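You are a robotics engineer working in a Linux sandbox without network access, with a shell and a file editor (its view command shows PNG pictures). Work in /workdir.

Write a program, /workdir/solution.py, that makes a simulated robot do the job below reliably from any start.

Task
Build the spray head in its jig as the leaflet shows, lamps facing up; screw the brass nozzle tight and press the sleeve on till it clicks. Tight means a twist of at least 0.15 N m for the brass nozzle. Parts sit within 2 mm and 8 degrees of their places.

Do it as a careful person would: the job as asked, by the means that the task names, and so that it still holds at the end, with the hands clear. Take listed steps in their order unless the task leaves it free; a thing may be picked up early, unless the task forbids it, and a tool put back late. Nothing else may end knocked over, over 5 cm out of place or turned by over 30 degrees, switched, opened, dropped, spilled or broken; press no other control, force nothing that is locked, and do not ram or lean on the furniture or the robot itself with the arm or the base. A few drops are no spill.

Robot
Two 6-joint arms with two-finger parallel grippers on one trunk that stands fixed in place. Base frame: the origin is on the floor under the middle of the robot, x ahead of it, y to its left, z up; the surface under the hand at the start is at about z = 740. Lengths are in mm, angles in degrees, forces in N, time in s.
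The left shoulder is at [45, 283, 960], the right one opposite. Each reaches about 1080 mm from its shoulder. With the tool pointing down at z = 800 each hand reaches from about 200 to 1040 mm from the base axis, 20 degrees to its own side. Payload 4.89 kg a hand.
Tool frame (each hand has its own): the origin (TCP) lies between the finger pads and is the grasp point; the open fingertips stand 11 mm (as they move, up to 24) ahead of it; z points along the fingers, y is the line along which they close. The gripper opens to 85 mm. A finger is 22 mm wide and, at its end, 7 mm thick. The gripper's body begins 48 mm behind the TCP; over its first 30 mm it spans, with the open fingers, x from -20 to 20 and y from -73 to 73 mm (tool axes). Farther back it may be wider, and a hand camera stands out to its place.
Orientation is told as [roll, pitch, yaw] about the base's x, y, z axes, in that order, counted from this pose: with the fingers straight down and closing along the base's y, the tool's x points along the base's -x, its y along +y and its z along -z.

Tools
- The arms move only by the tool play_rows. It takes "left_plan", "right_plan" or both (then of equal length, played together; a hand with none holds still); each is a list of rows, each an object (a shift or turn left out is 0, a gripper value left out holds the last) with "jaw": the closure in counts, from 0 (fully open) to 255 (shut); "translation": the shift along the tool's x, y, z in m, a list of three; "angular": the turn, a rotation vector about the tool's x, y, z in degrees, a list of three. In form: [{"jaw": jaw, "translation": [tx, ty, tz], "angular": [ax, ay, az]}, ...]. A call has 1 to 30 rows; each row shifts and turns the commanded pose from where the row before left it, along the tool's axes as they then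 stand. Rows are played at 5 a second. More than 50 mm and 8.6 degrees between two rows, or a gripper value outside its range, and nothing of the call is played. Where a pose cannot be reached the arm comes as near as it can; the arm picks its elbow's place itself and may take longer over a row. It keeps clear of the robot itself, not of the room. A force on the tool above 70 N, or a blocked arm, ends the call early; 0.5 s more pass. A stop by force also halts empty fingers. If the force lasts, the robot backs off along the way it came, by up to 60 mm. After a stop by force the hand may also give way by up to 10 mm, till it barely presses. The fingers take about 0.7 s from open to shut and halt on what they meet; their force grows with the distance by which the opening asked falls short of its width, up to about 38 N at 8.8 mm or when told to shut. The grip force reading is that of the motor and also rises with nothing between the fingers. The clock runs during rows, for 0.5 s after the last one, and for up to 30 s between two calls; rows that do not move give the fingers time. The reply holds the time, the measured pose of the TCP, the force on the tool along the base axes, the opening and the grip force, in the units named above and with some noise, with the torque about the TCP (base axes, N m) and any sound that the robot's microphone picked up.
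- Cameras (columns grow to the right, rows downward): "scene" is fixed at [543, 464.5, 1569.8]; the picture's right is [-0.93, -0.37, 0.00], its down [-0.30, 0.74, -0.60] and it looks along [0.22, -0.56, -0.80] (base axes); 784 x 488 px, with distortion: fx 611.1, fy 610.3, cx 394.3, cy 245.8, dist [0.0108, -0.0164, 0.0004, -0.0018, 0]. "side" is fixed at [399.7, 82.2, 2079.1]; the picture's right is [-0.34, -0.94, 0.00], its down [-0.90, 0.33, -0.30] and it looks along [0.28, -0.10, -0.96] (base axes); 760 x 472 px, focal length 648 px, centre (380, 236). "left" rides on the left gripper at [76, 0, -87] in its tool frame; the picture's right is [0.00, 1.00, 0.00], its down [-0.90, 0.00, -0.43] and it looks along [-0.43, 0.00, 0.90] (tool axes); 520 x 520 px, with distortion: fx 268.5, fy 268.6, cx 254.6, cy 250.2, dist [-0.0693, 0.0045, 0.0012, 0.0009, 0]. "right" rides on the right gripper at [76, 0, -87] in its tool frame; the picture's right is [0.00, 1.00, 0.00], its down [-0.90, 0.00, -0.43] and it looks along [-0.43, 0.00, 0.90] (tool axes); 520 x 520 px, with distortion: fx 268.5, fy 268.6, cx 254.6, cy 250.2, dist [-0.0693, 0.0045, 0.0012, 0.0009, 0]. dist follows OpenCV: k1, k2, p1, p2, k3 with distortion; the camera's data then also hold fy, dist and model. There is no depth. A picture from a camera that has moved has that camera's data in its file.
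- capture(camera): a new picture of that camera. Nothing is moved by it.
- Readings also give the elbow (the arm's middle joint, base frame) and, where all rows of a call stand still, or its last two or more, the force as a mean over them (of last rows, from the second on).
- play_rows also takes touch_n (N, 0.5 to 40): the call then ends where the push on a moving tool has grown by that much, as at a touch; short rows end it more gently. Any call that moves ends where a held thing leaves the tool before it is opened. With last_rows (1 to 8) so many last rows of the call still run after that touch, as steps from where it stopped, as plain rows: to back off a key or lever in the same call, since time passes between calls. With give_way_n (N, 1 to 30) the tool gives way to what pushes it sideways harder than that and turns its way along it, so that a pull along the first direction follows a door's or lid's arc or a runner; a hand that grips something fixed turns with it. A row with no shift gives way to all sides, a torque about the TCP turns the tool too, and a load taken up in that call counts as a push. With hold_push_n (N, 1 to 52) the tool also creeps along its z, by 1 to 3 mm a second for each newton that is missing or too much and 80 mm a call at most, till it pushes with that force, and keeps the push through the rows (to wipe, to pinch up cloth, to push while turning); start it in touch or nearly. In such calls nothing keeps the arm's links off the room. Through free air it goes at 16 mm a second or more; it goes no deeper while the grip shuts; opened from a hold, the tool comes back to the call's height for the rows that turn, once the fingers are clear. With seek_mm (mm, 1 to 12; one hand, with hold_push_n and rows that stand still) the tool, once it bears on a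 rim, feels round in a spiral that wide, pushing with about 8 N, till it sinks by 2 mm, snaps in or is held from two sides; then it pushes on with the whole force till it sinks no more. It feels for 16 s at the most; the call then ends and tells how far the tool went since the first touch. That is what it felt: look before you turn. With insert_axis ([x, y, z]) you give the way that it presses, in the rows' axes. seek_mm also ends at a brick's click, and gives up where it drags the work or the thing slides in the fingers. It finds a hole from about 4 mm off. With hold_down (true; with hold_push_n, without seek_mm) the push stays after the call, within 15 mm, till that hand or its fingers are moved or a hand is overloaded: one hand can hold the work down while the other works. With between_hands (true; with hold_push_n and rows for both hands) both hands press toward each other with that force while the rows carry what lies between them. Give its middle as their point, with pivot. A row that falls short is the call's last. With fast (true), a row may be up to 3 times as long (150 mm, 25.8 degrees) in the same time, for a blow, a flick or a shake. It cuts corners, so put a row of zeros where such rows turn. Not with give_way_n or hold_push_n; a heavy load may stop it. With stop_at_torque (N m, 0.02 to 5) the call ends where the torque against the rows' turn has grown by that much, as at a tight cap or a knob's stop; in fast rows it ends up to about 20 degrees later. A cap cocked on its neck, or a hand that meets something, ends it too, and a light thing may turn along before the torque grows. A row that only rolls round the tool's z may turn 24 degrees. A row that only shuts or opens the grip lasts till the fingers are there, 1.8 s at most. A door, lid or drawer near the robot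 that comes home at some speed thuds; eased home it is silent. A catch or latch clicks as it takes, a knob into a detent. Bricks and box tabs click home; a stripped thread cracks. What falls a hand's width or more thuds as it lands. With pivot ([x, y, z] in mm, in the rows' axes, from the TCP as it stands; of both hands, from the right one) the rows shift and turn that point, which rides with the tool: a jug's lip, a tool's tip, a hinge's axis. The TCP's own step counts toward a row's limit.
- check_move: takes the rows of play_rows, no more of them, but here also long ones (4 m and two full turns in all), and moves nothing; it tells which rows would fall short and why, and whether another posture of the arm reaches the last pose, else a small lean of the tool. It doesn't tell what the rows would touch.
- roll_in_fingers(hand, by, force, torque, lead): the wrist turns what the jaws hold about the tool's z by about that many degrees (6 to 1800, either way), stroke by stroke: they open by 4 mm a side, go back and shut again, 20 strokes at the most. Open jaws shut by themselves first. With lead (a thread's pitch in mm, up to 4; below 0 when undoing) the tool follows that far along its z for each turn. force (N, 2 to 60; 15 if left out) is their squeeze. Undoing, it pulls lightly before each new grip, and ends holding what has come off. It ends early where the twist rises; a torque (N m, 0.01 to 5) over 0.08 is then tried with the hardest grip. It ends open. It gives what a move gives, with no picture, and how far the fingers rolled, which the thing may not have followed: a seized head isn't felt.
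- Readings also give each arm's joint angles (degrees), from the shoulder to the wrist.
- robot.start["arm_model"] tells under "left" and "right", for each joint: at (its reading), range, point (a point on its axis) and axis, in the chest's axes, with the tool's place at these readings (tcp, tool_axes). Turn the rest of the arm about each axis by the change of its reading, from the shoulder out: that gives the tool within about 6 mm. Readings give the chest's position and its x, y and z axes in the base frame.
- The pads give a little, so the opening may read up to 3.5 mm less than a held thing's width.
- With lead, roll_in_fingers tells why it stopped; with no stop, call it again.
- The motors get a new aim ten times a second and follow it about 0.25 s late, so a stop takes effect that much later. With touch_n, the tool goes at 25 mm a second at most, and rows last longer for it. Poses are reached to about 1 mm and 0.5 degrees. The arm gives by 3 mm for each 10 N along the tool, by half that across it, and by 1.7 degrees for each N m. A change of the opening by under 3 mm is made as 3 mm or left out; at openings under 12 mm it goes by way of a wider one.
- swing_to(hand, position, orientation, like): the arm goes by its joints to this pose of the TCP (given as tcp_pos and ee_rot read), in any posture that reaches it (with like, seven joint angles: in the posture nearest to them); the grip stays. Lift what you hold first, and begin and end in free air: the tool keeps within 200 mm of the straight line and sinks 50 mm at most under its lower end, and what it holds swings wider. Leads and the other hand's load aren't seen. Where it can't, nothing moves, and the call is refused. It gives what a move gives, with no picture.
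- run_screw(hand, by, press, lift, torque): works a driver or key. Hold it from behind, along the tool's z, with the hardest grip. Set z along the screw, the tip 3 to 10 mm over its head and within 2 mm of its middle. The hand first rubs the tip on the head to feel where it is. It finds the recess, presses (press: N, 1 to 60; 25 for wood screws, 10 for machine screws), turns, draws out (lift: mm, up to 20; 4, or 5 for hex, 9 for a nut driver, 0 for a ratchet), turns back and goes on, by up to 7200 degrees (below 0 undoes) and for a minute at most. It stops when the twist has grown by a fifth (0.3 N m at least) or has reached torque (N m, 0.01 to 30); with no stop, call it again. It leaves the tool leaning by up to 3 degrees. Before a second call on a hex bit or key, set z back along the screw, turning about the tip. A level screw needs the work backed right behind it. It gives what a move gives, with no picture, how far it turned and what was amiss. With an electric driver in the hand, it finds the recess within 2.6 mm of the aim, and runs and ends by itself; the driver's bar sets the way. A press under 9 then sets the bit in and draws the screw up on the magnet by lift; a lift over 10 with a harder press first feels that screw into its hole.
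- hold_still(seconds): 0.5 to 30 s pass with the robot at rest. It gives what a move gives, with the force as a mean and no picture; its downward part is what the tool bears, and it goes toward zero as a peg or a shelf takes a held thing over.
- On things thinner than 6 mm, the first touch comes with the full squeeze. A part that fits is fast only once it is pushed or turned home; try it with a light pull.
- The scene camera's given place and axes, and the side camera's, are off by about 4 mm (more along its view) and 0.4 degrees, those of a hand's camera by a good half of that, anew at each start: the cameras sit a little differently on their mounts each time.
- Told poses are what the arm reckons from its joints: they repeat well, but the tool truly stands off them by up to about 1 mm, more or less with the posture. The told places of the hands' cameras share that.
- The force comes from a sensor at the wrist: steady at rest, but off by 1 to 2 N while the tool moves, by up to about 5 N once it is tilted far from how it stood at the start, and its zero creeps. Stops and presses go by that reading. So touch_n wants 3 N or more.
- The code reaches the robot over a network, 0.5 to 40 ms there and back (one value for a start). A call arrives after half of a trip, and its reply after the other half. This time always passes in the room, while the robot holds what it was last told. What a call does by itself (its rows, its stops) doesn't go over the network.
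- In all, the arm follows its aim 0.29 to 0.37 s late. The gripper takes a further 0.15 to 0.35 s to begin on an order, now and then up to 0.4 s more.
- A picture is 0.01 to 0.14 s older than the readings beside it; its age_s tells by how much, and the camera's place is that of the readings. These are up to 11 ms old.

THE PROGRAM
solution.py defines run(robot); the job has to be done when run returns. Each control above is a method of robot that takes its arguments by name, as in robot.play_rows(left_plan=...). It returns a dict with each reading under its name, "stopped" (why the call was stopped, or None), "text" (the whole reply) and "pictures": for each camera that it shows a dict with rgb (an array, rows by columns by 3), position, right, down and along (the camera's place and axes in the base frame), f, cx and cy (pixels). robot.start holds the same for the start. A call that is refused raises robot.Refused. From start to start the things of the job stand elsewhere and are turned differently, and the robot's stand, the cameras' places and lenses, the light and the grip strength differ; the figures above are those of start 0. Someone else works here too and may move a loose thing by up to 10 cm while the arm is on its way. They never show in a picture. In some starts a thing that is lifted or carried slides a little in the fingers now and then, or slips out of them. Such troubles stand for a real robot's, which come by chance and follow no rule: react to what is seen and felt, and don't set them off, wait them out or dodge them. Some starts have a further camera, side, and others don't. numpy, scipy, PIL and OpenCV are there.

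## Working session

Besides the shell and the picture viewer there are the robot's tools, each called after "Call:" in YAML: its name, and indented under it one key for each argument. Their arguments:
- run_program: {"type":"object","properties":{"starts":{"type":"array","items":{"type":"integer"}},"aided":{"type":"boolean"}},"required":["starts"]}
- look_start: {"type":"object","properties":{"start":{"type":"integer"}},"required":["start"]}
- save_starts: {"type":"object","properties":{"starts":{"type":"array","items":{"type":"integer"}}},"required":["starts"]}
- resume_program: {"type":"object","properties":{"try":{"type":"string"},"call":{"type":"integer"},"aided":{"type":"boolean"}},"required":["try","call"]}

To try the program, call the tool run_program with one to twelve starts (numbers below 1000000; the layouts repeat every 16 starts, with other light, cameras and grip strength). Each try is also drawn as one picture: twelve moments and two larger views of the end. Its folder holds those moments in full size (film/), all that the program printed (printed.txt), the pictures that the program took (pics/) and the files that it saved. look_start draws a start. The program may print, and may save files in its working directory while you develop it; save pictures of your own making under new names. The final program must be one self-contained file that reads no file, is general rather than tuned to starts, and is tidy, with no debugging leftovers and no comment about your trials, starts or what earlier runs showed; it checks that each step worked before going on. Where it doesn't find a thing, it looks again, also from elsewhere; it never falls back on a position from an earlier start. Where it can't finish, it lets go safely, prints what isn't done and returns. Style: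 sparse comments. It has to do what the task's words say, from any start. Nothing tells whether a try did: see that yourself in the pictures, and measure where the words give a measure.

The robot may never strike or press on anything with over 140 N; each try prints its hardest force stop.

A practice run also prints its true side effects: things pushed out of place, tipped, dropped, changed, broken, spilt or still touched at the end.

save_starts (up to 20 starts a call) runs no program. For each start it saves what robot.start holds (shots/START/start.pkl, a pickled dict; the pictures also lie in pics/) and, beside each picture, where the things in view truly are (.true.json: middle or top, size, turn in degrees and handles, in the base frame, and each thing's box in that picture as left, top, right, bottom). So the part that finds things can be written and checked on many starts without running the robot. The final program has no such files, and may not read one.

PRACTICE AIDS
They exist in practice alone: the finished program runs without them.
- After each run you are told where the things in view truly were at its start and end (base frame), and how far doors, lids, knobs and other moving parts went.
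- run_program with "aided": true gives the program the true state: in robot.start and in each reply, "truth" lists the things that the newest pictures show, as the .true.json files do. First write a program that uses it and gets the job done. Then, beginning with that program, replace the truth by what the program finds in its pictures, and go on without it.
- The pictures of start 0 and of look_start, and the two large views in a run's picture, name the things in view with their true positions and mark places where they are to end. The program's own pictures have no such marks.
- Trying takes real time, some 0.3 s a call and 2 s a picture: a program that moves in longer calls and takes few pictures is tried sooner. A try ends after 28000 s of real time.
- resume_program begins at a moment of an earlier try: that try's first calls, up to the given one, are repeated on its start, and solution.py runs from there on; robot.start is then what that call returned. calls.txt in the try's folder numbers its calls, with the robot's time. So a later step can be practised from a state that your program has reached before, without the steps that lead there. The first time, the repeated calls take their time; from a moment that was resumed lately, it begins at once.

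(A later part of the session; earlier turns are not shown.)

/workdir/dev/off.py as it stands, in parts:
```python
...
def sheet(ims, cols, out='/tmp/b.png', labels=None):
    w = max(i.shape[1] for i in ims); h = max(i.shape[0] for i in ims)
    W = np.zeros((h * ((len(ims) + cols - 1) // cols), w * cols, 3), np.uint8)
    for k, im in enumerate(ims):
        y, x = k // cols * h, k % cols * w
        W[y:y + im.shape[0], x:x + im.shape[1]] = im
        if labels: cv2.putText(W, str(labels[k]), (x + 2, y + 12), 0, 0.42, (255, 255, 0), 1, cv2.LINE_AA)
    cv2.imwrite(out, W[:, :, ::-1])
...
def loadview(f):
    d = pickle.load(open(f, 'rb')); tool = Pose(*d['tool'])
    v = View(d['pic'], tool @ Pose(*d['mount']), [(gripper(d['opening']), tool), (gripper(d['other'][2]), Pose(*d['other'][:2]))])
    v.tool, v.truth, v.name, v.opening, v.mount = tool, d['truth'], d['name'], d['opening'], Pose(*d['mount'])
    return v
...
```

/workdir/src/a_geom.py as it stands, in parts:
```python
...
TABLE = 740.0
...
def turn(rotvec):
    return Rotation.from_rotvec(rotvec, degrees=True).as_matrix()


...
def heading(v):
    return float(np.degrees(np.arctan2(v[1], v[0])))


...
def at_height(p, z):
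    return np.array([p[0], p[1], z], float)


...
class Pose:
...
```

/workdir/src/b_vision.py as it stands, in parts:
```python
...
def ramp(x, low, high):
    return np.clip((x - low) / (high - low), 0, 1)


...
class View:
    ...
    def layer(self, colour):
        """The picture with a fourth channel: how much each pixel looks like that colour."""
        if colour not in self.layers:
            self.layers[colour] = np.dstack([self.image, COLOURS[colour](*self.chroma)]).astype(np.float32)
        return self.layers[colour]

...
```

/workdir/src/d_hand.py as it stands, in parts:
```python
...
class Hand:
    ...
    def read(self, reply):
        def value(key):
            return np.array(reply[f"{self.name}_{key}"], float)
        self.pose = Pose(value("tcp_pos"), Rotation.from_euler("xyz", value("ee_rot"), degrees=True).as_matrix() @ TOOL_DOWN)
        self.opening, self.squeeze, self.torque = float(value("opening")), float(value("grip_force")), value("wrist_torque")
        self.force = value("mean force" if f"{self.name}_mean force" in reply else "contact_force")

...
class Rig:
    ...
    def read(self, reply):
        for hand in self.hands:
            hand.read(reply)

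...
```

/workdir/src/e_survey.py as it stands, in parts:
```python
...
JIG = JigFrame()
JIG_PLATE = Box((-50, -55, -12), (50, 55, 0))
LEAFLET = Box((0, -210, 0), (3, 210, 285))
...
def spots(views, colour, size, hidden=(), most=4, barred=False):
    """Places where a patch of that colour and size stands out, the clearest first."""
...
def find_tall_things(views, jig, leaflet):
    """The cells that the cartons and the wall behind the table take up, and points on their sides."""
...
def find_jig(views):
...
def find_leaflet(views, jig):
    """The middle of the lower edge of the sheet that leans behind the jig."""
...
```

```bash
cd /workdir && python3 dev/sum.py 013 | cut -c1-420; cat dev/tr.sh dev/show.py; grep -n "sleeve" runs/013_start21/trace.txt | cut -c1-220 | head -60
```

```text
013_start16 |g1 C C C body .53/.95 z0.1 |g5 lamp .41/.81 z31.5 |g3 lens .56/1.0 z35.9 |g3 strainer .43/.95 z40.8 |g7 !! the swirl core is no longer where it was S:core |g7 C core .49/.98 z59.5 |g2 nozzle .43/.89 z49.1 roll1050 roll58T nozzle .36/.85 z45.1 |g1 sleeve .47/.94 z23.2 <snap>
013_start17 |g2 body .46/.95 z0.1 |g5 lamp .37/.69 z30.6 |g3 lens .51/.99 z35.7 |g3 strainer .45/.99 z40.8 |g5 core .54/1.0 z59.6 |g2 nozzle .4/.94 z49.5 roll1050 roll43T nozzle .39/.85 z45.1 |gNone !! the head sleeve cannot be gripped where it lies S:slee S:slee S:slee S:slee |gNone !! the head sleeve cannot be gripped where it lies S:slee |g3 C sleeve .43/.87 z23.3 <snap> STOP[226:stopped in row 3 (left hand): the 
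013_start19 |g2 body .48/.97 z-0.4 |g4 lamp .46/.88 z32.2 S:ring |g3 lens .51/.99 z35.8 |g3 strainer .43/1.0 z40.4 |g6 core .48/.98 z59.3 |g4 nozzle .4/.94 z49.0 roll1050 roll38T nozzle .31/.82 z44.7 |g2 sleeve .43/.91 z23.0 <snap>
013_start20 |g1 C C C C C C body .49/.96 z-0.3 |g5 lamp .41/.75 z31.2 |g3 lens .51/.99 z35.8 |g7 strainer .46/1.0 z40.8 |g7 core .51/.98 z59.9 |g3 nozzle .41/.88 z49.2 roll1050 roll39T nozzle .35/.8 z44.6 |g2 C sleeve .44/.95 z23.4 <snap>
013_start21 |g1 body .44/.94 z-0.2 |g32 lamp .47/.86 z32.2 |g3 lens .48/.96 z35.8 |g3 strainer .43/.97 z40.8 |g3 core .5/.98 z59.5 |g2 nozzle .39/.93 z49.5 roll1050 roll45T nozzle .39/.84 z44.7 S:slee S:slee S:slee S:slee S:slee |gNone !! the head sleeve is no longer where it was |gNone !! the head sleeve is no longer where it was S:slee S:slee S:slee |gNone !! the head sleeve cannot be gripped where it lies |gNone !
013_start22 |g2 body .48/.94 z-0.2 |g5 lamp .41/.77 z31.3 |g3 lens .54/.99 z35.9 |g3 strainer .47/.95 z40.6 |g3 core .53/.98 z59.6 |g4 nozzle .43/.91 z49.1 roll1050 roll45T nozzle .41/.87 z44.8 |g20 <thud> STOP[167:stopped in row 8 (right hand): the held thing left the tool EXTRA {'heard': 'thud', 'stopp] !! a part slipped out of the fingers S:slee |g4 C sleeve .41/.89 z23.2 <snap> STOP[204:stopped in row 3 (right ha
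013_start23 |g2 C body .49/.97 z-0.2 |g5 lamp .39/.74 z31.1 |g3 lens .54/1.0 z35.8 |g3 strainer .42/.98 z40.7 |g3 core .49/1.0 z59.7 |g17 nozzle .44/.95 z49.8 roll1050 roll43T nozzle .35/.84 z44.9 |g1 sleeve .41/.85 z23.1 <snap>
013_start25 |g2 body .39/.94 z-0.3 S:ring S:ring S:[(0. S:core S:nozz S:slee |g4 lamp .33/.68 z31.0 |g3 lens .4/.92 z36.0 |g3 strainer .43/.94 z40.3 |g3 core .36/.93 z59.1 |g12 nozzle .41/.93 z49.0 roll1050 roll30T nozzle .31/.87 z44.6 |g13 sleeve .37/.83 z23.4 <snap>
013_start27 |g8 body .47/.94 z-0.2 |g9 lamp .48/.9 z32.2 |g7 lens .48/.97 z35.8 |g8 strainer .43/.98 z40.5 |g3 core .49/1.0 z59.4 |gNone SETDOWN |g2 nozzle .44/.97 z49.1 roll1050 roll38T nozzle .34/.88 z44.6 |g3 !! the head sleeve is not seen in the fingers SETDOWN |g2 sleeve .39/.86 z23.0 <snap>
013_start30 |g2 body .5/.96 z-0.1 |g5 lamp .39/.73 z30.9 |g3 lens .51/1.0 z35.9 |g3 strainer .43/.92 z40.6 |g3 core .52/1.0 z59.8 |g13 nozzle .46/.93 z49.1 roll1050 roll44T nozzle .36/.87 z44.9 |g2 sleeve .43/.92 z23.4 <snap> STOP[185:stopped in row 3 (right hand): the held thing left the tool EXTRA {'stopped in row 3 (righ]
#!/bin/bash
# tr.sh run from_call to_call
awk -v a=$2 -v b=$3 '/^[0-9]/{n=$1} n>=a && n<=b' /workdir/runs/$1/trace.txt | grep -v capture | sed -e 's/play_rows //' -e 's/ T\[[^]]*\]//g' -e 's/ g[0-9.]*\( \|$\)/ /' -e 's/stopped in row//' -e "s/{'touch_n': \([0-9]*\)}/t\1/" -e 's/  */ /g' -e 's/, /,/g' | cut -c1-${4:-170}
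exec(open('/workdir/dev/off.py').read())
# show.py run x,y,z half_mm size cols idx...
d=sys.argv[1]; c=np.array(eval(sys.argv[2]),float); half=float(sys.argv[3]); size=int(sys.argv[4]); cols=int(sys.argv[5]); ims=[]
for i in sys.argv[6:]:
    v=loadview(f'/workdir/runs/{d}/view{int(i):03d}.pkl'); q=v.project(c[None])[0]; r=half*v.scale(c)
    M=np.array([[-2*r/size,0,q[0]+r],[0,-2*r/size,q[1]+r]])
    ims.append(cv2.warpAffine(np.clip(v.image,0,255).astype(np.uint8),M,(size,size),flags=cv2.INTER_CUBIC|cv2.WARP_INVERSE_MAP))
sheet(ims,cols,labels=sys.argv[6:])
14:   # search head sleeve [(0.2, 0.5), (0.18, 0.47), (0.2, 0.35), (0.16, 0.36), (0.23, 0.48)] at [694. 198. 757.] ax [ 0.07  0.99 -0.15] err [-80.3 413.6 -10.1]
273:   # inspect head sleeve left 0.19 0.45 at [689. 196. 751.] ax [0.03 0.99 0.11] err [-85.1 412.2 -15.5] -7.83
274:   # search head sleeve [(0.12, 0.32), (0.22, 0.57), (0.2, 0.32), (0.09, 0.23), (0.17, 0.46)] at [897. 212. 767.] ax [-0.45  0.86  0.23] err [122.6 427.8   0.3]
279:   # inspect head sleeve left 0.22 0.46 at [914. 221. 765.] ax [-0.17  0.97  0.18] err [140.  436.7  -1.8] -5.04
280:   # search head sleeve [(0.56, 0.78), (0.36, 0.63), (0.51, 0.69)] at [791. 292. 761.] ax [-0.97  0.08 -0.24] err [ 17.4 507.6  -6.4]
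285:   # inspect head sleeve left 0.14 0.27 at [783. 284. 760.] ax [-0.2   0.94  0.28] err [  9.2 500.2  -7.1] 0.44
286:   # search head sleeve [(0.18, 0.52), (0.14, 0.33), (0.25, 0.71), (0.1, 0.29), (0.27, 0.36)] at [936. -61. 767.] ax [-0.13  0.13  0.98] err [162.1 155.5   0.2]
294:   # search head sleeve [(0.22, 0.53), (0.18, 0.33), (0.19, 0.41), (0.6, 0.75), (0.22, 0.41)] at [1069.  -84.  761.] ax [-0.04  0.96  0.27] err [294.6 132.   -6.2]
300:   # inspect head sleeve right 0.4 0.57 at [1061.  -87.  764.] ax [-0.03  0.89  0.46] err [286.6 129.2  -3.1] 11.18
301:   # search head sleeve [(0.33, 0.56), (0.32, 0.4), (0.48, 0.56)] at [1004.  -93.  773.] ax [-0.03  0.89  0.46] err [229.6 122.7   5.6]
306:   # inspect head sleeve right 0.44 0.65 at [1017.  -93.  773.] ax [-0.03  0.9   0.43] err [243.1 123.4   5.5] 11.39
313:   # TROUBLE the head sleeve is no longer where it was
319:   # inspect head sleeve right 0.51 0.6 at [1027.  -92.  772.] ax [-0.03  0.9   0.44] err [252.8 123.9   5.3] 11.28
326:   # TROUBLE the head sleeve is no longer where it was
334:   # search head sleeve [(0.44, 0.91), (0.19, 0.36), (0.16, 0.36), (0.62, 0.78), (0.23, 0.41)] at [1064.  -83.  761.] ax [-0.04  0.96  0.27] err [289.6 133.2  -6.1]
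340:   # inspect head sleeve right 0.17 0.31 at [1051.  -93.  763.] ax [ 0.99 -0.02  0.11] err [276.7 122.9  -4. ] 11.3
341:   # search head sleeve [(0.39, 0.65), (0.17, 0.33), (0.58, 0.77)] at [984. -85. 760.] ax [-0.03  0.89  0.46] err [209.5 130.6  -7.4]
346:   # inspect head sleeve right 0.36 0.56 at [994. -89. 771.] ax [-0.04  0.92  0.4 ] err [220.  126.8   3.7] 12.07
347:   # search head sleeve [(0.47, 0.61), (0.43, 0.6), (0.55, 0.86)] at [964. -85. 759.] ax [-0.02  0.92  0.39] err [190.5 130.8  -8.3]
352:   # inspect head sleeve right 0.7 0.88 at [964. -87. 763.] ax [-0.03  0.93  0.36] err [190.1 129.4  -4. ] 12.33
355:   # TROUBLE the head sleeve cannot be gripped where it lies
360:   # inspect head sleeve right 0.69 0.86 at [975. -86. 762.] ax [-0.03  0.93  0.37] err [201.  129.7  -4.9] 12.25
363:   # TROUBLE the head sleeve cannot be gripped where it lies
368:   # inspect head sleeve right 0.65 0.86 at [961. -85. 758.] ax [-0.03  0.92  0.39] err [187.1 130.8  -9.4] 12.13
371:   # TROUBLE the head sleeve cannot be gripped where it lies
379:   # search head sleeve [(0.25, 0.6), (0.21, 0.34), (0.16, 0.35), (0.61, 0.75), (0.24, 0.45)] at [1063.  -83.  763.] ax [-0.03  0.96  0.28] err [289.2 132.7  -3.9]
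385:   # inspect head sleeve right 0.17 0.26 at [1051.  -94.  764.] ax [ 0.99 -0.04  0.14] err [276.6 122.1  -2.8] 11.28
386:   # search head sleeve [(0.45, 0.68), (0.36, 0.41), (0.57, 0.66)] at [1001.  -88.  766.] ax [-0.03  0.88  0.47] err [227.5 127.6  -1. ]
391:   # inspect head sleeve right 0.58 0.69 at [1004.  -87.  764.] ax [-0.03  0.91  0.42] err [229.6 129.   -2.7] 11.69
394:   # TROUBLE the head sleeve cannot be gripped where it lies
399:   # inspect head sleeve right 0.45 0.67 at [1016.  -91.  774.] ax [-0.03  0.91  0.42] err [242.2 125.4   6.9] 11.74
406:   # TROUBLE the head sleeve is no longer where it was
412:   # inspect head sleeve right 0.55 0.61 at [1024.  -90.  773.] ax [-0.03  0.89  0.46] err [250.5 125.8   5.7] 11.39
419:   # TROUBLE the head sleeve is no longer where it was
```

```bash
cd /workdir && cat dev/off.py; sed -n 1,20p runs/013_start21/trace.txt | cut -c1-200; ls runs/013_start21 | head -20; python3 dev/show.py 013_start21 "(774,-216,767)" 110 400 3 0 1 2 3
```

```text
import pickle, json, glob, sys, os, time
import numpy as np
np.set_printoptions(suppress=True, precision=2, linewidth=200)
for _f in sorted(glob.glob('/workdir/src/*.py')): exec(compile(open(_f).read(), _f, 'exec'))
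def rpyR(a): return Rotation.from_euler('xyz', a, degrees=True).as_matrix() @ TOOL_DOWN
def told(p):
    R = np.array([p['right'], p['down'], p['along']], float).T
    return Pose(p['position'], Rotation.from_matrix(R).as_matrix())
def loadpic(f):
    p = json.load(open(f.replace('.png', '.json'))); p['rgb'] = cv2.imread(f)[:, :, ::-1].copy(); return p
def draw(view, items, scale=5, pad=14, size=None, others=()):
    ts = [trace(s, p, view, others) for s, p in items]
    allp = np.concatenate([t.pixel for t in ts] + [view.project(items[0][1].p[None])])
    lo = np.floor(allp.min(0) - pad).astype(int); hi = np.ceil(allp.max(0) + pad).astype(int)
    if size:
        side = int((hi - lo).max()); mid = (lo + hi) // 2; lo = mid - side // 2; hi = lo + side; scale = size / side
    img = cv2.copyMakeBorder(np.clip(view.image, 0, 255).astype(np.uint8), 600, 600, 600, 600, cv2.BORDER_CONSTANT)
    lo = np.clip(lo, -590, 1000); hi = np.clip(hi, lo + 5, 1110)
    im = cv2.resize(img[lo[1] + 600:hi[1] + 600, lo[0] + 600:hi[0] + 600], (size, size) if size else None, fx=scale, fy=scale, interpolation=cv2.INTER_CUBIC)
    for t in ts:
        for q, o in zip(t.pixel, t.outline):
            q = (q - lo + 0.5) * scale - 0.5
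            cv2.circle(im, (int(q[0] * 16), int(q[1] * 16)), 20, (255, 0, 255) if o else (0, 255, 255), -1, cv2.LINE_AA, 4)
    return im
def sheet(ims, cols, out='/tmp/b.png', labels=None):
    w = max(i.shape[1] for i in ims); h = max(i.shape[0] for i in ims)
    W = np.zeros((h * ((len(ims) + cols - 1) // cols), w * cols, 3), np.uint8)
    for k, im in enumerate(ims):
        y, x = k // cols * h, k % cols * w
        W[y:y + im.shape[0], x:x + im.shape[1]] = im
        if labels: cv2.putText(W, str(labels[k]), (x + 2, y + 12), 0, 0.42, (255, 255, 0), 1, cv2.LINE_AA)
    cv2.imwrite(out, W[:, :, ::-1])
def fit_dims(build, dims, groups, sig, iters=(4,3,2,1.5,1.5), verbose=True):
    """groups: list of [pose, views, slack, prior_pose or None]; refines dims jointly with poses"""
    dims = np.array(dims, float); d0 = dims.copy(); sig = np.array(sig, float); n = len(dims)
    for window in iters:
        sh = build(*dims); shd = [build(*(dims + 0.04 * e)) for e in np.eye(n)]
        H = np.diag(sig ** -2.0); b = -(dims - d0) / sig ** 2; back = []; errs = []
        for g in groups:
            pose, views, slack, prior = g; slack = np.array(slack, float)
            Js, es, ws = [], [], []
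            for v in views:
                t = trace(sh, pose, v)
                if not len(t.point): continue
                off, w = nearest_edges(v, t, window)
                pts = pose.out(t.point)
                sl = np.stack([((v.project(pts + 0.1 * e) - t.pixel) * t.normal).sum(1) * 10 for e in (X, Y, Z)], 1)
                eye = pose.into(v.camera.p); cols = []
                a0 = np.concatenate([s.edges(eye).point for s in sh])
                idx = np.argmin(norm(t.point[:, None] - a0[None]), 1)
                for s2 in shd:
                    a1 = np.concatenate([s.edges(eye).point for s in s2])
                    q = a1[idx] if len(a1) == len(a0) else t.point
                    cols.append(((v.project(pose.out(q)) - t.pixel) * t.normal).sum(1) / 0.04)
                Js.append(np.c_[sl, np.radians(np.cross(pts - pose.p, sl)), np.array(cols).T]); es.append(off); ws.append(6 * w / (1 + (off / (0.35 * window)) ** 2))
            J = np.concatenate(Js); e = np.concatenate(es); w = np.concatenate(ws)
            A = J.T @ (J * w[:, None]); r = J.T @ (w * e); errs.append(np.sqrt((w * e * e).sum() / w.sum()))
            A[:6, :6] += np.diag(slack ** -2.0)
            if prior is not None: r[:6] -= np.r_[pose.p - prior.p, turn_of(pose.R @ prior.R.T)] / slack ** 2
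            Ai = np.linalg.inv(A[:6, :6])
            H += A[6:, 6:] - A[6:, :6] @ Ai @ A[:6, 6:]; b += r[6:] - A[6:, :6] @ Ai @ r[:6]
            back.append((Ai, A[:6, 6:], r[:6]))
        dd = np.linalg.solve(H, b); dims += dd
        for g, (Ai, B, r) in zip(groups, back):
            s = Ai @ (r - B @ dd); g[0] = Pose(g[0].p + s[:3], turn(s[3:]) @ g[0].R)
    if verbose: print('dims', dims, '+-', np.sqrt(np.diag(np.linalg.inv(H))), 'rms', np.mean(errs).round(2))
    return dims
_m = {}
def oldview(f, start=0):
    h = 'left' if 'left' in f else 'right'
    if (start, h) not in _m:
        s = pickle.load(open(f'/workdir/shots/{start}/start.pkl', 'rb')); p = s['pictures'][h]
        t = Pose(s[h + '_tcp_pos'], rpyR(s[h + '_ee_rot'])).inverse() @ told(p)
        _m[start, h] = t, calibrate_mount(p, t)[0]
    t, m = _m[start, h]; p = loadpic(f); tool = told(p) @ t.inverse()
    v = View(p, tool @ m, [(gripper(85.3), tool)]); v.tool = tool
    return v
def bundle(objs, views, mount, mslack=(4,4,4,.4,.4,.4), iters=(4,3,2,1.5,1.5), vslack=None):
    """objs: [shapes, pose, slack, view idx]; views have .tool"""
    m0 = mount; n = len(objs); nv = len(views); off = np.zeros((nv, 3))
    for window in iters:
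        N = 6 * n + 6 + 3 * nv; H = np.zeros((N, N)); b = np.zeros(N); es = []
        for i, v in enumerate(views): v.camera = (v.tool @ mount).moved(off[i])
        for k, (sh, pose, slack, idx) in enumerate(objs):
            H[6*k:6*k+6, 6*k:6*k+6] += np.diag(np.array(slack, float) ** -2)
            for i in idx:
                v = views[i]; t = trace(sh, pose, v)
                if not len(t.point): continue
                o, w = nearest_edges(v, t, window); w = 6 * w / (1 + (o / (0.35 * window)) ** 2)
                pts = pose.out(t.point)
                sl = np.stack([((v.project(pts + 0.1 * e) - t.pixel) * t.normal).sum(1) * 10 for e in (X, Y, Z)], 1)
                J = np.zeros((len(o), N)); J[:, 6*k:6*k+6] = np.c_[sl, np.radians(np.cross(pts - pose.p, sl))]
                J[:, 6*n:6*n+6] = -np.c_[sl @ v.tool.R, np.radians(np.cross(pts - v.camera.p, sl)) @ v.tool.R]
                J[:, 6*n+6+3*i:6*n+9+3*i] = -sl
                H += J.T @ (J * w[:, None]); b += J.T @ (w * o); es.append(np.sqrt((w*o*o).sum() / w.sum()))
        s2 = np.array(mslack, float) ** -2
        H[6*n:6*n+6, 6*n:6*n+6] += np.diag(s2); b[6*n:6*n+6] -= s2 * np.r_[mount.p - m0.p, turn_of(mount.R @ m0.R.T)]
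        vs = (vslack or 1e-3) ** -2
        H[6*n+6:, 6*n+6:] += np.eye(3 * nv) * vs; b[6*n+6:] -= vs * off.ravel()
        s = np.linalg.solve(H, b)
        for k, o in enumerate(objs): o[1] = Pose(o[1].p + s[6*k:6*k+3], turn(s[6*k+3:6*k+6]) @ o[1].R)
        mount = Pose(mount.p + s[6*n:6*n+3], turn(s[6*n+3:6*n+6]) @ mount.R); off += s[6*n+6:].reshape(-1, 3)
    for i, v in enumerate(views): v.camera = (v.tool @ mount).moved(off[i])
    print('mount', mount.p, 'd', mount.p - m0.p, turn_of(mount.R @ m0.R.T), '+-', np.sqrt(np.diag(np.linalg.inv(H)))[6*n:6*n+6], 'rms', np.mean(es).round(2))
    return mount, off
def note(*a): pass
_truth = {}
def loadview(f):
    d = pickle.load(open(f, 'rb')); tool = Pose(*d['tool'])
    v = View(d['pic'], tool @ Pose(*d['mount']), [(gripper(d['opening']), tool), (gripper(d['other'][2]), Pose(*d['other'][:2]))])
    v.tool, v.truth, v.name, v.opening, v.mount = tool, d['truth'], d['name'], d['opening'], Pose(*d['mount'])
    return v
def _err(*a): return ''
1 t2.8 play_rows  l n6 [829.2, 214.8, 1000.0] [0.0, 0.0, 0.0] F[0.4, -0.2, 0.1] T[0.05, 0.05, 0.02] o85.2 g0.0 | r n6 [829.4, -214.6, 1000.5] [0.0, 0.0, 0.0] F[0.1, -0.5, -0.2] T[0.06, 0.02, 0.04] o85
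2 capture left view000
3 capture right view001
4 t5.2 play_rows  l n7 [590.1, 169.7, 999.9] [0.0, -0.1, 0.0] F[0.6, 0.1, 0.1] T[0.0, 0.1, 0.0] o85.2 g0.1 | r n7 [590.5, -170.6, 999.6] [0.0, -0.1, 0.0] F[-0.6, 0.2, -0.5] T[-0.03, -0.08, 0.01] o85.2
5 capture left view002
6 capture right view003
   # jig [733.47  44.32 752.  ] 0.47 leaflet [913.47  94.32 740.  ]
   # search head body [(0.19, 0.49), (0.4, 0.87), (0.13, 0.24), (0.16, 0.4), (0.15, 0.4)] at [827.  36. 769.] ax [0.01 0.02 1.  ] err [-0.5 -1.9  1.3]
   # search lamp ring [(0.18, 0.61)] at [707. 205. 760.] ax [-0.12 -0.13  0.99] err [-0.8 -1.1  0.2]
   # search lens ring [(0.54, 0.97)] at [786. 278. 756.] ax [-0.04 -0.17  0.99] err [-0.3  0.1  0.1]
   # search strainer [(0.48, 1.0)] at [845. 322. 765.] ax [-0.21 -0.29  0.93] err [-1.5 -1.7 13.4]
   # search swirl core [(0.39, 0.9)] at [580.  82. 752.] ax [-0.02 -0.03  1.  ] err [-0.3 -1.7  3.2]
   # search brass nozzle [(0.37, 0.83)] at [ 607. -113.  755.] ax [ 0.35 -0.94  0.01] err [-1.2 -1.   3.9]
   # search head sleeve [(0.2, 0.5), (0.18, 0.47), (0.2, 0.35), (0.16, 0.36), (0.23, 0.48)] at [694. 198. 757.] ax [ 0.07  0.99 -0.15] err [-80.3 413.6 -10.1]
7 t37.4 play_rows  r n7 [469.4, -399.2, 980.2] [0.1, -0.1, 0.0] F[-0.1, 0.8, -0.2] T[-0.11, -0.01, 0.02] o85.2 g0.1
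8 t39.7 play_rows  l n8 [825.4, 100.1, 854.6] [0.1, -19.8, -17.6] F[0.8, -0.2, -0.4] T[0.04, 0.11, -0.01] o85.2 g0.0
9 capture left view004
10 t42.1 play_rows  l n4 [789.3, -15.2, 855.3] [-0.2, -20.0, -17.5] F[0.2, -0.3, -0.8] T[0.05, 0.01, 0.0] o85.2 g0.1
11 capture left view005
   # inspect head body left 0.51 0.92 at [826.  38. 769.] ax [-0.    0.01  1.  ] err [-0.6 -0.3  1.2] -17.61
calls.txt
film
film.png
pics
printed.txt
solution.py
states.pkl
trace.txt
view000.pkl
view001.pkl
view002.pkl
view003.pkl
view004.pkl
view005.pkl
view006.pkl
view007.pkl
view008.pkl
view009.pkl
view010.pkl
view011.pkl
```

View /workdir/runs/013_start21/film.png

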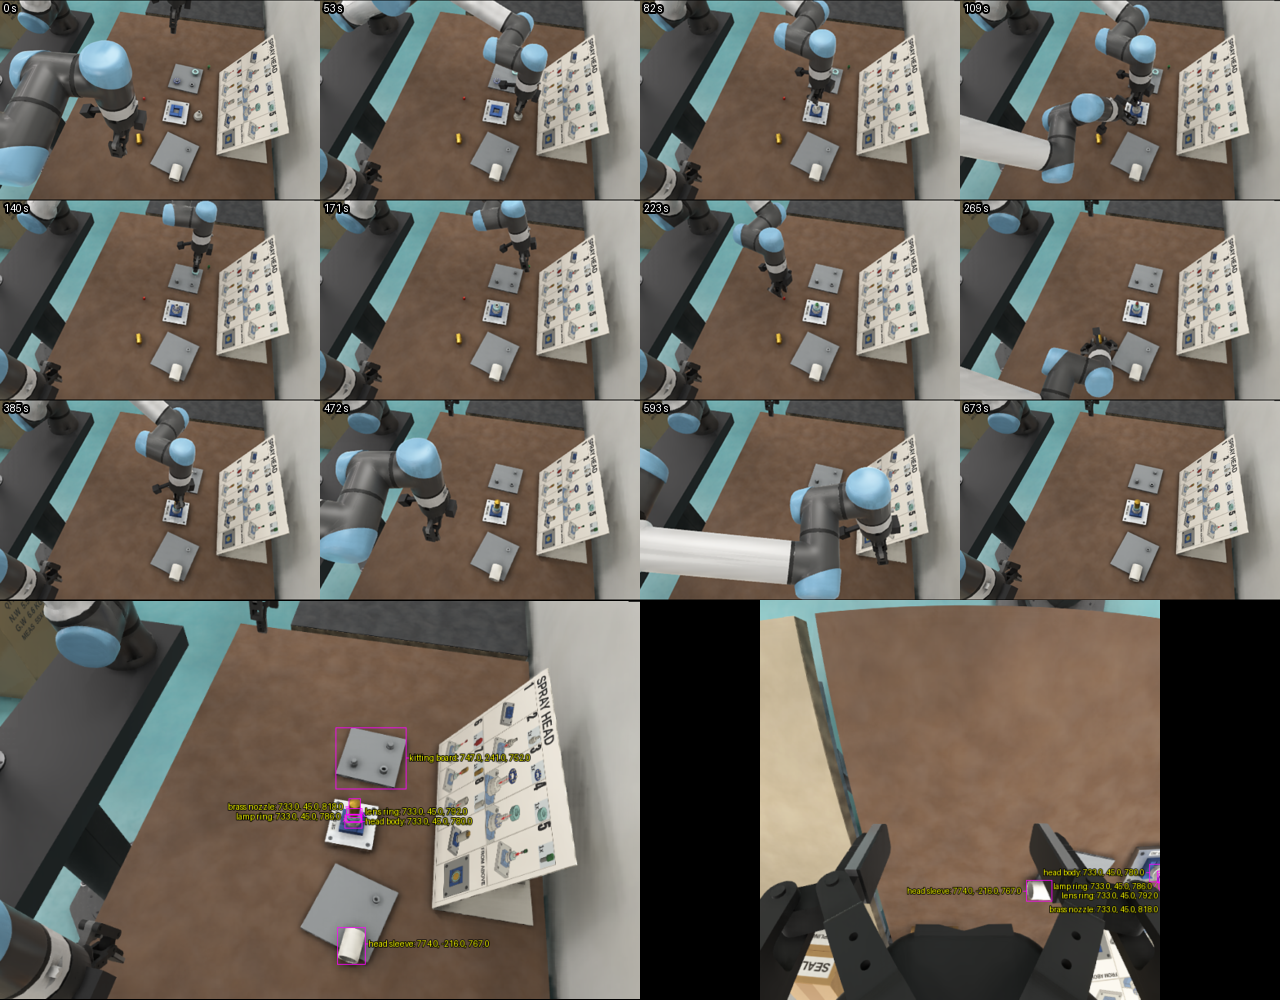

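View /tmp/b.png

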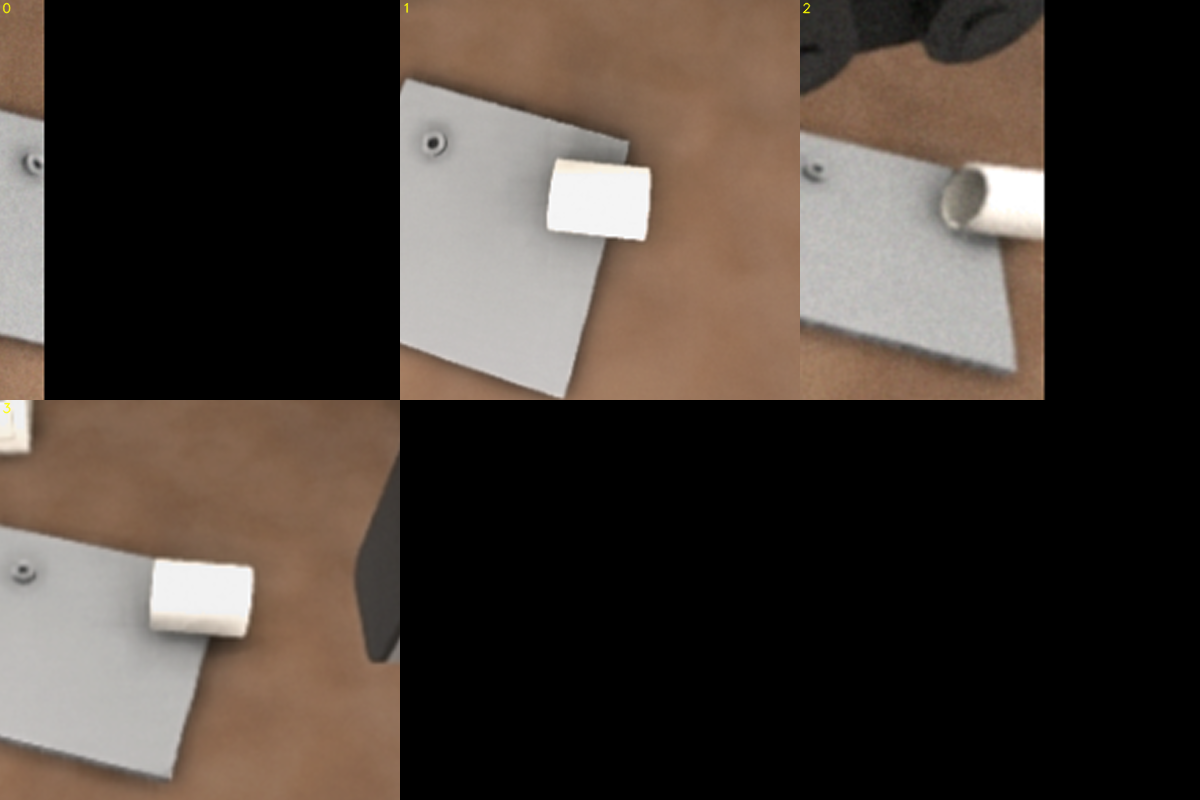

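```bash
cd /workdir && grep -n "sleeve\|grip" runs/013_start17/trace.txt | tail -32 | cut -c1-220; echo; for s in 013_start* 012_start*; do :; done; for d in runs/01[123]_*; do echo "$d $(grep -m1 'search head sleeve' $d/trace.txt | cut -c22-200)"; done; for d in runs/01[123]_*; do echo "$d $(grep -m1 'search head body' $d/trace.txt | cut -c20-200)"; done
```

```text
27:   # gripped 13.5 40.4 -0.02
61:   # grip 5.72
67:   # gripped 31.4 40.4 0.25
109:   # grip 3.07
115:   # gripped 31.7 41.2 0.14
146:   # grip 3.16
152:   # gripped 12.5 40.8 -0.37
183:   # grip 5.93
189:   # gripped 11.9 41.2 -0.05
220:   # grip 2.91
227:   # gripped 22.8 40.8 -0.12
272:   # inspect head sleeve right 0.59 0.67 at [1094.  -75.  771.] ax [-0.06  0.92  0.38] err [411.6 -83.9  11.6] 11.64
273:   # grip None
274:   # move grip None
275:   # TROUBLE the head sleeve cannot be gripped where it lies
280:   # inspect head sleeve right 0.27 0.43 at [1098.  -74.  769.] ax [-0.36  0.92  0.17] err [416.  -82.6   9.8] 11.4
281:   # search head sleeve [(0.34, 0.47), (0.61, 0.78), (0.43, 0.58), (0.48, 0.53)] at [871. -45. 772.] ax [0.97 0.07 0.22] err [188.9 -53.6  12.7]
286:   # inspect head sleeve right 0.17 0.27 at [868. -42. 756.] ax [-0.04  1.   -0.05] err [185.7 -50.6  -2.9] 16.22
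287:   # search head sleeve [(0.4, 1.0), (0.32, 0.67), (0.44, 0.65), (0.3, 0.61), (0.23, 0.39)] at [977. 262. 769.] ax [-0.64  0.17 -0.75] err [294.8 252.9  10.2]
293:   # inspect head sleeve left 0.31 0.57 at [978. 263. 758.] ax [-0.2   0.96  0.21] err [296.5 254.   -1.1] -1.5
294:   # search head sleeve [(0.25, 0.33), (0.32, 0.37), (0.25, 0.34), (0.32, 0.4)] at [844. 226. 753.] ax [-0.85  0.4  -0.35] err [162.2 216.7  -5.6]
302:   # search head sleeve [(0.52, 0.96), (0.52, 0.96), (0.22, 0.47), (0.65, 0.75), (0.35, 0.72)] at [1094.  -70.  760.] ax [-0.04  0.96  0.29] err [412.1 -78.7   0.8]
308:   # inspect head sleeve right 0.58 0.66 at [1101.  -74.  769.] ax [-0.06  0.92  0.39] err [418.7 -83.2  10.5] 11.67
309:   # grip None
310:   # move grip None
311:   # TROUBLE the head sleeve cannot be gripped where it lies
319:   # search head sleeve [(0.53, 0.96), (0.53, 0.96), (0.35, 0.69), (0.2, 0.49), (0.55, 0.73)] at [682.   9. 759.] ax [-0.16  0.99  0.01] err [0.2 0.3 0.5]
325:   # inspect head sleeve left 0.66 0.91 at [683.   9. 760.] ax [-0.15  0.99 -0.01] err [ 0.5 -0.3  0.7] -23.08
326:   # grip 3.16
334:   # gripped 37.3 40.9 -0.24
352:   #   CAUGHT head sleeve
367:   #   on work head sleeve 0.43 0.87 199 [-0.38  0.01 23.28] [0. 0.] [775.0, 827.0] 0 -148.0

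runs/011_start13 ve [(0.58, 0.97), (0.54, 0.94), (0.29, 0.59), (0.3, 0.6), (0.27, 0.42)] at [682.  68. 759.] ax [ 0.97  0.26 -0.01] err [-0.6 -2.2  0.2]
runs/011_start15 ve [(0.22, 0.45), (0.55, 1.0), (0.56, 0.74), (0.27, 0.5), (0.3, 0.56)] at [1027. -515.  756.] ax [ 0.78  0.62 -0.  ] err [ 187.1 -544.1   -1.9]
runs/011_start2 ve [(0.61, 0.96), (0.61, 0.97), (0.25, 0.52), (0.5, 0.64), (0.32, 0.63)] at [584.  75. 761.] ax [ 0.46  0.89 -0.04] err [-1.1 -1.   2.3]
runs/011_start8 ve [(0.56, 0.99), (0.25, 0.51), (0.58, 0.98), (0.28, 0.47), (0.24, 0.42)] at [944.  44. 759.] ax [-0.18  0.98 -0.01] err [ 0.3 -0.2 -0.2]
runs/012_start10 ve [(0.61, 0.99), (0.6, 0.99), (0.4, 0.63), (0.21, 0.45), (0.22, 0.45)] at [638. -75. 759.] ax [0.54 0.84 0.  ] err [0.7 0.2 0. ]
runs/012_start12 ve [(0.59, 0.99), (0.26, 0.61), (0.57, 0.72), (0.22, 0.42), (0.34, 0.44)] at [ 647. -322.  759.] ax [ 0.98 -0.21 -0.  ] err [ 0.4 -0.2 -0.2]
runs/012_start13 ve [(0.6, 0.98), (0.6, 0.98), (0.29, 0.6), (0.3, 0.66), (0.27, 0.45)] at [682.  68. 759.] ax [ 0.97  0.26 -0.01] err [-0.7 -2.1  0.1]
runs/012_start15 ve [(0.23, 0.48), (0.55, 0.99), (0.26, 0.48), (0.26, 0.31), (0.16, 0.18)] at [840.  30. 758.] ax [-0.63  0.78 -0.  ] err [-0.2  1.   0.3]
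runs/013_start16 ve [(0.69, 0.98), (0.24, 0.52), (0.26, 0.58), (0.23, 0.46), (0.24, 0.5)] at [ 628. -373.  760.] ax [-0.85  0.52  0.  ] err [-1.8 -1.   1.1]
runs/013_start17 ve [(0.53, 0.97), (0.53, 0.96), (0.22, 0.44), (0.25, 0.45), (0.67, 0.8)] at [1083.  -72.  767.] ax [-0.07  0.96  0.27] err [400.5 -81.5   8.1]
runs/013_start19 ve [(0.27, 0.51), (0.49, 0.98), (0.17, 0.32), (0.41, 0.71), (0.23, 0.44)] at [625. -85. 765.] ax [-0.64  0.75 -0.16] err [-0.8  1.   1.9]
runs/013_start20 ve [(0.52, 0.95), (0.55, 0.94), (0.24, 0.53), (0.14, 0.33), (0.24, 0.43)] at [711.   8. 759.] ax [-0.38  0.92  0.  ] err [ 0.3  0.2 -0.2]
runs/013_start21 ve [(0.2, 0.5), (0.18, 0.47), (0.2, 0.35), (0.16, 0.36), (0.23, 0.48)] at [694. 198. 757.] ax [ 0.07  0.99 -0.15] err [-80.3 413.6 -10.1]
runs/013_start22 ve [(0.67, 0.99), (0.2, 0.45), (0.22, 0.45), (0.5, 0.6), (0.26, 0.45)] at [ 809. -420.  760.] ax [-0.95  0.3   0.01] err [-1.1  1.2  0.5]
runs/013_start23 ve [(0.68, 0.96), (0.21, 0.42), (0.28, 0.6), (0.29, 0.42), (0.21, 0.36)] at [ 611. -180.  761.] ax [-0.75  0.66 -0.  ] err [-0.1  0.4  2. ]
runs/013_start25 ve [(0.47, 0.93), (0.18, 0.42), (0.25, 0.41), (0.23, 0.42), (0.26, 0.49)] at [879. -22. 759.] ax [ 0.69  0.72 -0.01] err [-0.4  0.4 -0.4]
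runs/013_start27 ve [(0.66, 0.99), (0.66, 0.99), (0.23, 0.48), (0.25, 0.45), (0.25, 0.4)] at [ 676. -191.  760.] ax [ 1.   -0.03  0.  ] err [ 0.5 -0.4  0.5]
runs/013_start30 ve [(0.69, 0.99), (0.22, 0.48), (0.58, 0.71), (0.31, 0.61), (0.16, 0.33)] at [ 597. -147.  759.] ax [-0.34  0.94  0.01] err [-1.2  0.3  0.3]
runs/011_start13 dy [(0.16, 0.41), (0.51, 0.96), (0.19, 0.46), (0.22, 0.48), (0.15, 0.22)] at [952. 189. 755.] ax [ 0.79  0.12 -0.6 ] err [  5.9  -0.4 -12.6]
runs/011_start15 dy [(0.52, 0.93), (0.18, 0.45), (0.34, 0.72), (0.18, 0.42), (0.29, 0.62)] at [763. 418. 768.] ax [0.01 0.01 1.  ] err [-1.2  1.4  0.4]
runs/011_start2 dy [(0.2, 0.41), (0.19, 0.45), (0.46, 0.88), (0.34, 0.7), (0.29, 0.58)] at [797. 128. 769.] ax [0.01 0.   1.  ] err [-0.9 -0.3  1. ]
runs/011_start8 dy [(0.19, 0.53), (0.41, 0.92), (0.22, 0.54), (0.17, 0.39), (0.21, 0.35)] at [733.  82. 769.] ax [ 0.   -0.01  1.  ] err [-0.3  0.2  0.6]
runs/012_start10 dy [(0.2, 0.41), (0.17, 0.39), (0.31, 0.64), (0.52, 0.94), (0.18, 0.45)] at [965. 157. 767.] ax [0. 0. 1.] err [ 0.5  0.7 -0.7]
runs/012_start12 dy [(0.26, 0.58), (0.5, 0.87), (0.27, 0.49), (0.17, 0.41), (0.16, 0.24)] at [415.  47. 768.] ax [ 0. -0.  1.] err [0.4 0.1 0.5]
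runs/012_start13 dy [(0.16, 0.43), (0.51, 0.92), (0.19, 0.38), (0.21, 0.5), (0.3, 0.66)] at [949. 188. 751.] ax [ 0.43  0.03 -0.9 ] err [  2.7  -1.3 -17. ]
runs/012_start15 dy [(0.48, 0.92), (0.17, 0.48), (0.15, 0.41), (0.19, 0.31), (0.11, 0.33)] at [763. 418. 768.] ax [0.01 0.   1.  ] err [-1.5  1.4  0.3]
runs/013_start16 dy [(0.26, 0.53), (0.44, 0.86), (0.21, 0.5), (0.12, 0.29), (0.16, 0.39)] at [727. -53. 768.] ax [-0.  0.  1.] err [-2.4 -1.  -0.3]
runs/013_start17 dy [(0.16, 0.47), (0.18, 0.42), (0.47, 0.87), (0.19, 0.37), (0.24, 0.53)] at [719. 102. 769.] ax [-0.01  0.    1.  ] err [0.4 0.9 1.3]
runs/013_start19 dy [(0.5, 0.88), (0.19, 0.4), (0.14, 0.29), (0.18, 0.42), (0.33, 0.66)] at [838. 128. 770.] ax [-0. -0.  1.] err [-0.5  0.1  1.5]
runs/013_start20 dy [(0.2, 0.47), (0.16, 0.41), (0.45, 0.92), (0.13, 0.36), (0.14, 0.37)] at [933. 100. 770.] ax [0.01 0.01 1.  ] err [ 0.  -0.3  2.3]
runs/013_start21 dy [(0.19, 0.49), (0.4, 0.87), (0.13, 0.24), (0.16, 0.4), (0.15, 0.4)] at [827.  36. 769.] ax [0.01 0.02 1.  ] err [-0.5 -1.9  1.3]
runs/013_start22 dy [(0.34, 0.7), (0.43, 0.88), (0.19, 0.4), (0.22, 0.28), (0.15, 0.25)] at [827. -27. 770.] ax [0.02 0.01 1.  ] err [-1.8 -0.5  1.7]
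runs/013_start23 dy [(0.31, 0.55), (0.45, 0.93), (0.18, 0.48), (0.18, 0.4), (0.13, 0.28)] at [698. 436. 769.] ax [ 0.01 -0.01  1.  ] err [0.2 0.6 1.3]
runs/013_start25 dy [(0.16, 0.41), (0.36, 0.84), (0.15, 0.44), (0.13, 0.31), (0.16, 0.39)] at [649.  68. 769.] ax [0.01 0.01 1.  ] err [-0.8  0.7  1.5]
runs/013_start27 dy [(0.23, 0.54), (0.21, 0.42), (0.43, 0.89), (0.14, 0.43), (0.12, 0.33)] at [968. 185. 770.] ax [0.01 0.   1.  ] err [-1.1 -0.9  2.5]
runs/013_start30 dy [(0.25, 0.48), (0.44, 0.91), (0.38, 0.71), (0.21, 0.52), (0.14, 0.4)] at [810. 161. 768.] ax [0.03 0.01 1.  ] err [-1.2  0.2 -0.2]
```

```bash
cd /workdir && cat > /tmp/t1.py <<'E'
exec(open('/workdir/dev/off.py').read())
d='013_start21'
views=[loadview(f'/workdir/runs/{d}/view{i:03d}.pkl') for i in range(4)]
fit=find_jig(views); jig=Pose(at_height(fit.pose.p, TABLE + 12), turn(Z * heading(fit.pose.R[:, 0])))
leaf=find_leaflet(views,jig); barred,tall=find_tall_things(views,jig,leaf)
hid=[([LEAFLET], leaf), ([JIG_PLATE], jig),([JIG],jig)]
print(spots(views,'white',38,hid,14,barred))
ims=[]
for v in views:
    like=v.layer('white')[...,3]*ramp(v.image[...,1],90,230)
    ims.append(np.clip(v.image,0,255).astype(np.uint8)); 
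for v in views:
    like=v.layer('white')[...,3]*ramp(v.image[...,1],90,230)
    ims.append(np.dstack([like*255]*3).astype(np.uint8))
ims=[cv2.resize(i,(400,400)) for i in ims]
sheet(ims,4)
E
python3 /tmp/t1.py
```

```text
[array([ 796., -252.,  750.]), array([828.,  26., 750.]), array([724., -76., 750.]), array([ 826., -104.,  750.]), array([686., 184., 750.]), array([1086.,  -88.,  750.]), array([ 694., -186.,  750.]), array([796., 176., 750.]), array([696., 302., 750.]), array([802., 246., 750.]), array([744., 180., 750.]), array([758., 246., 750.]), array([916., 104., 750.]), array([692., 252., 750.])]
```

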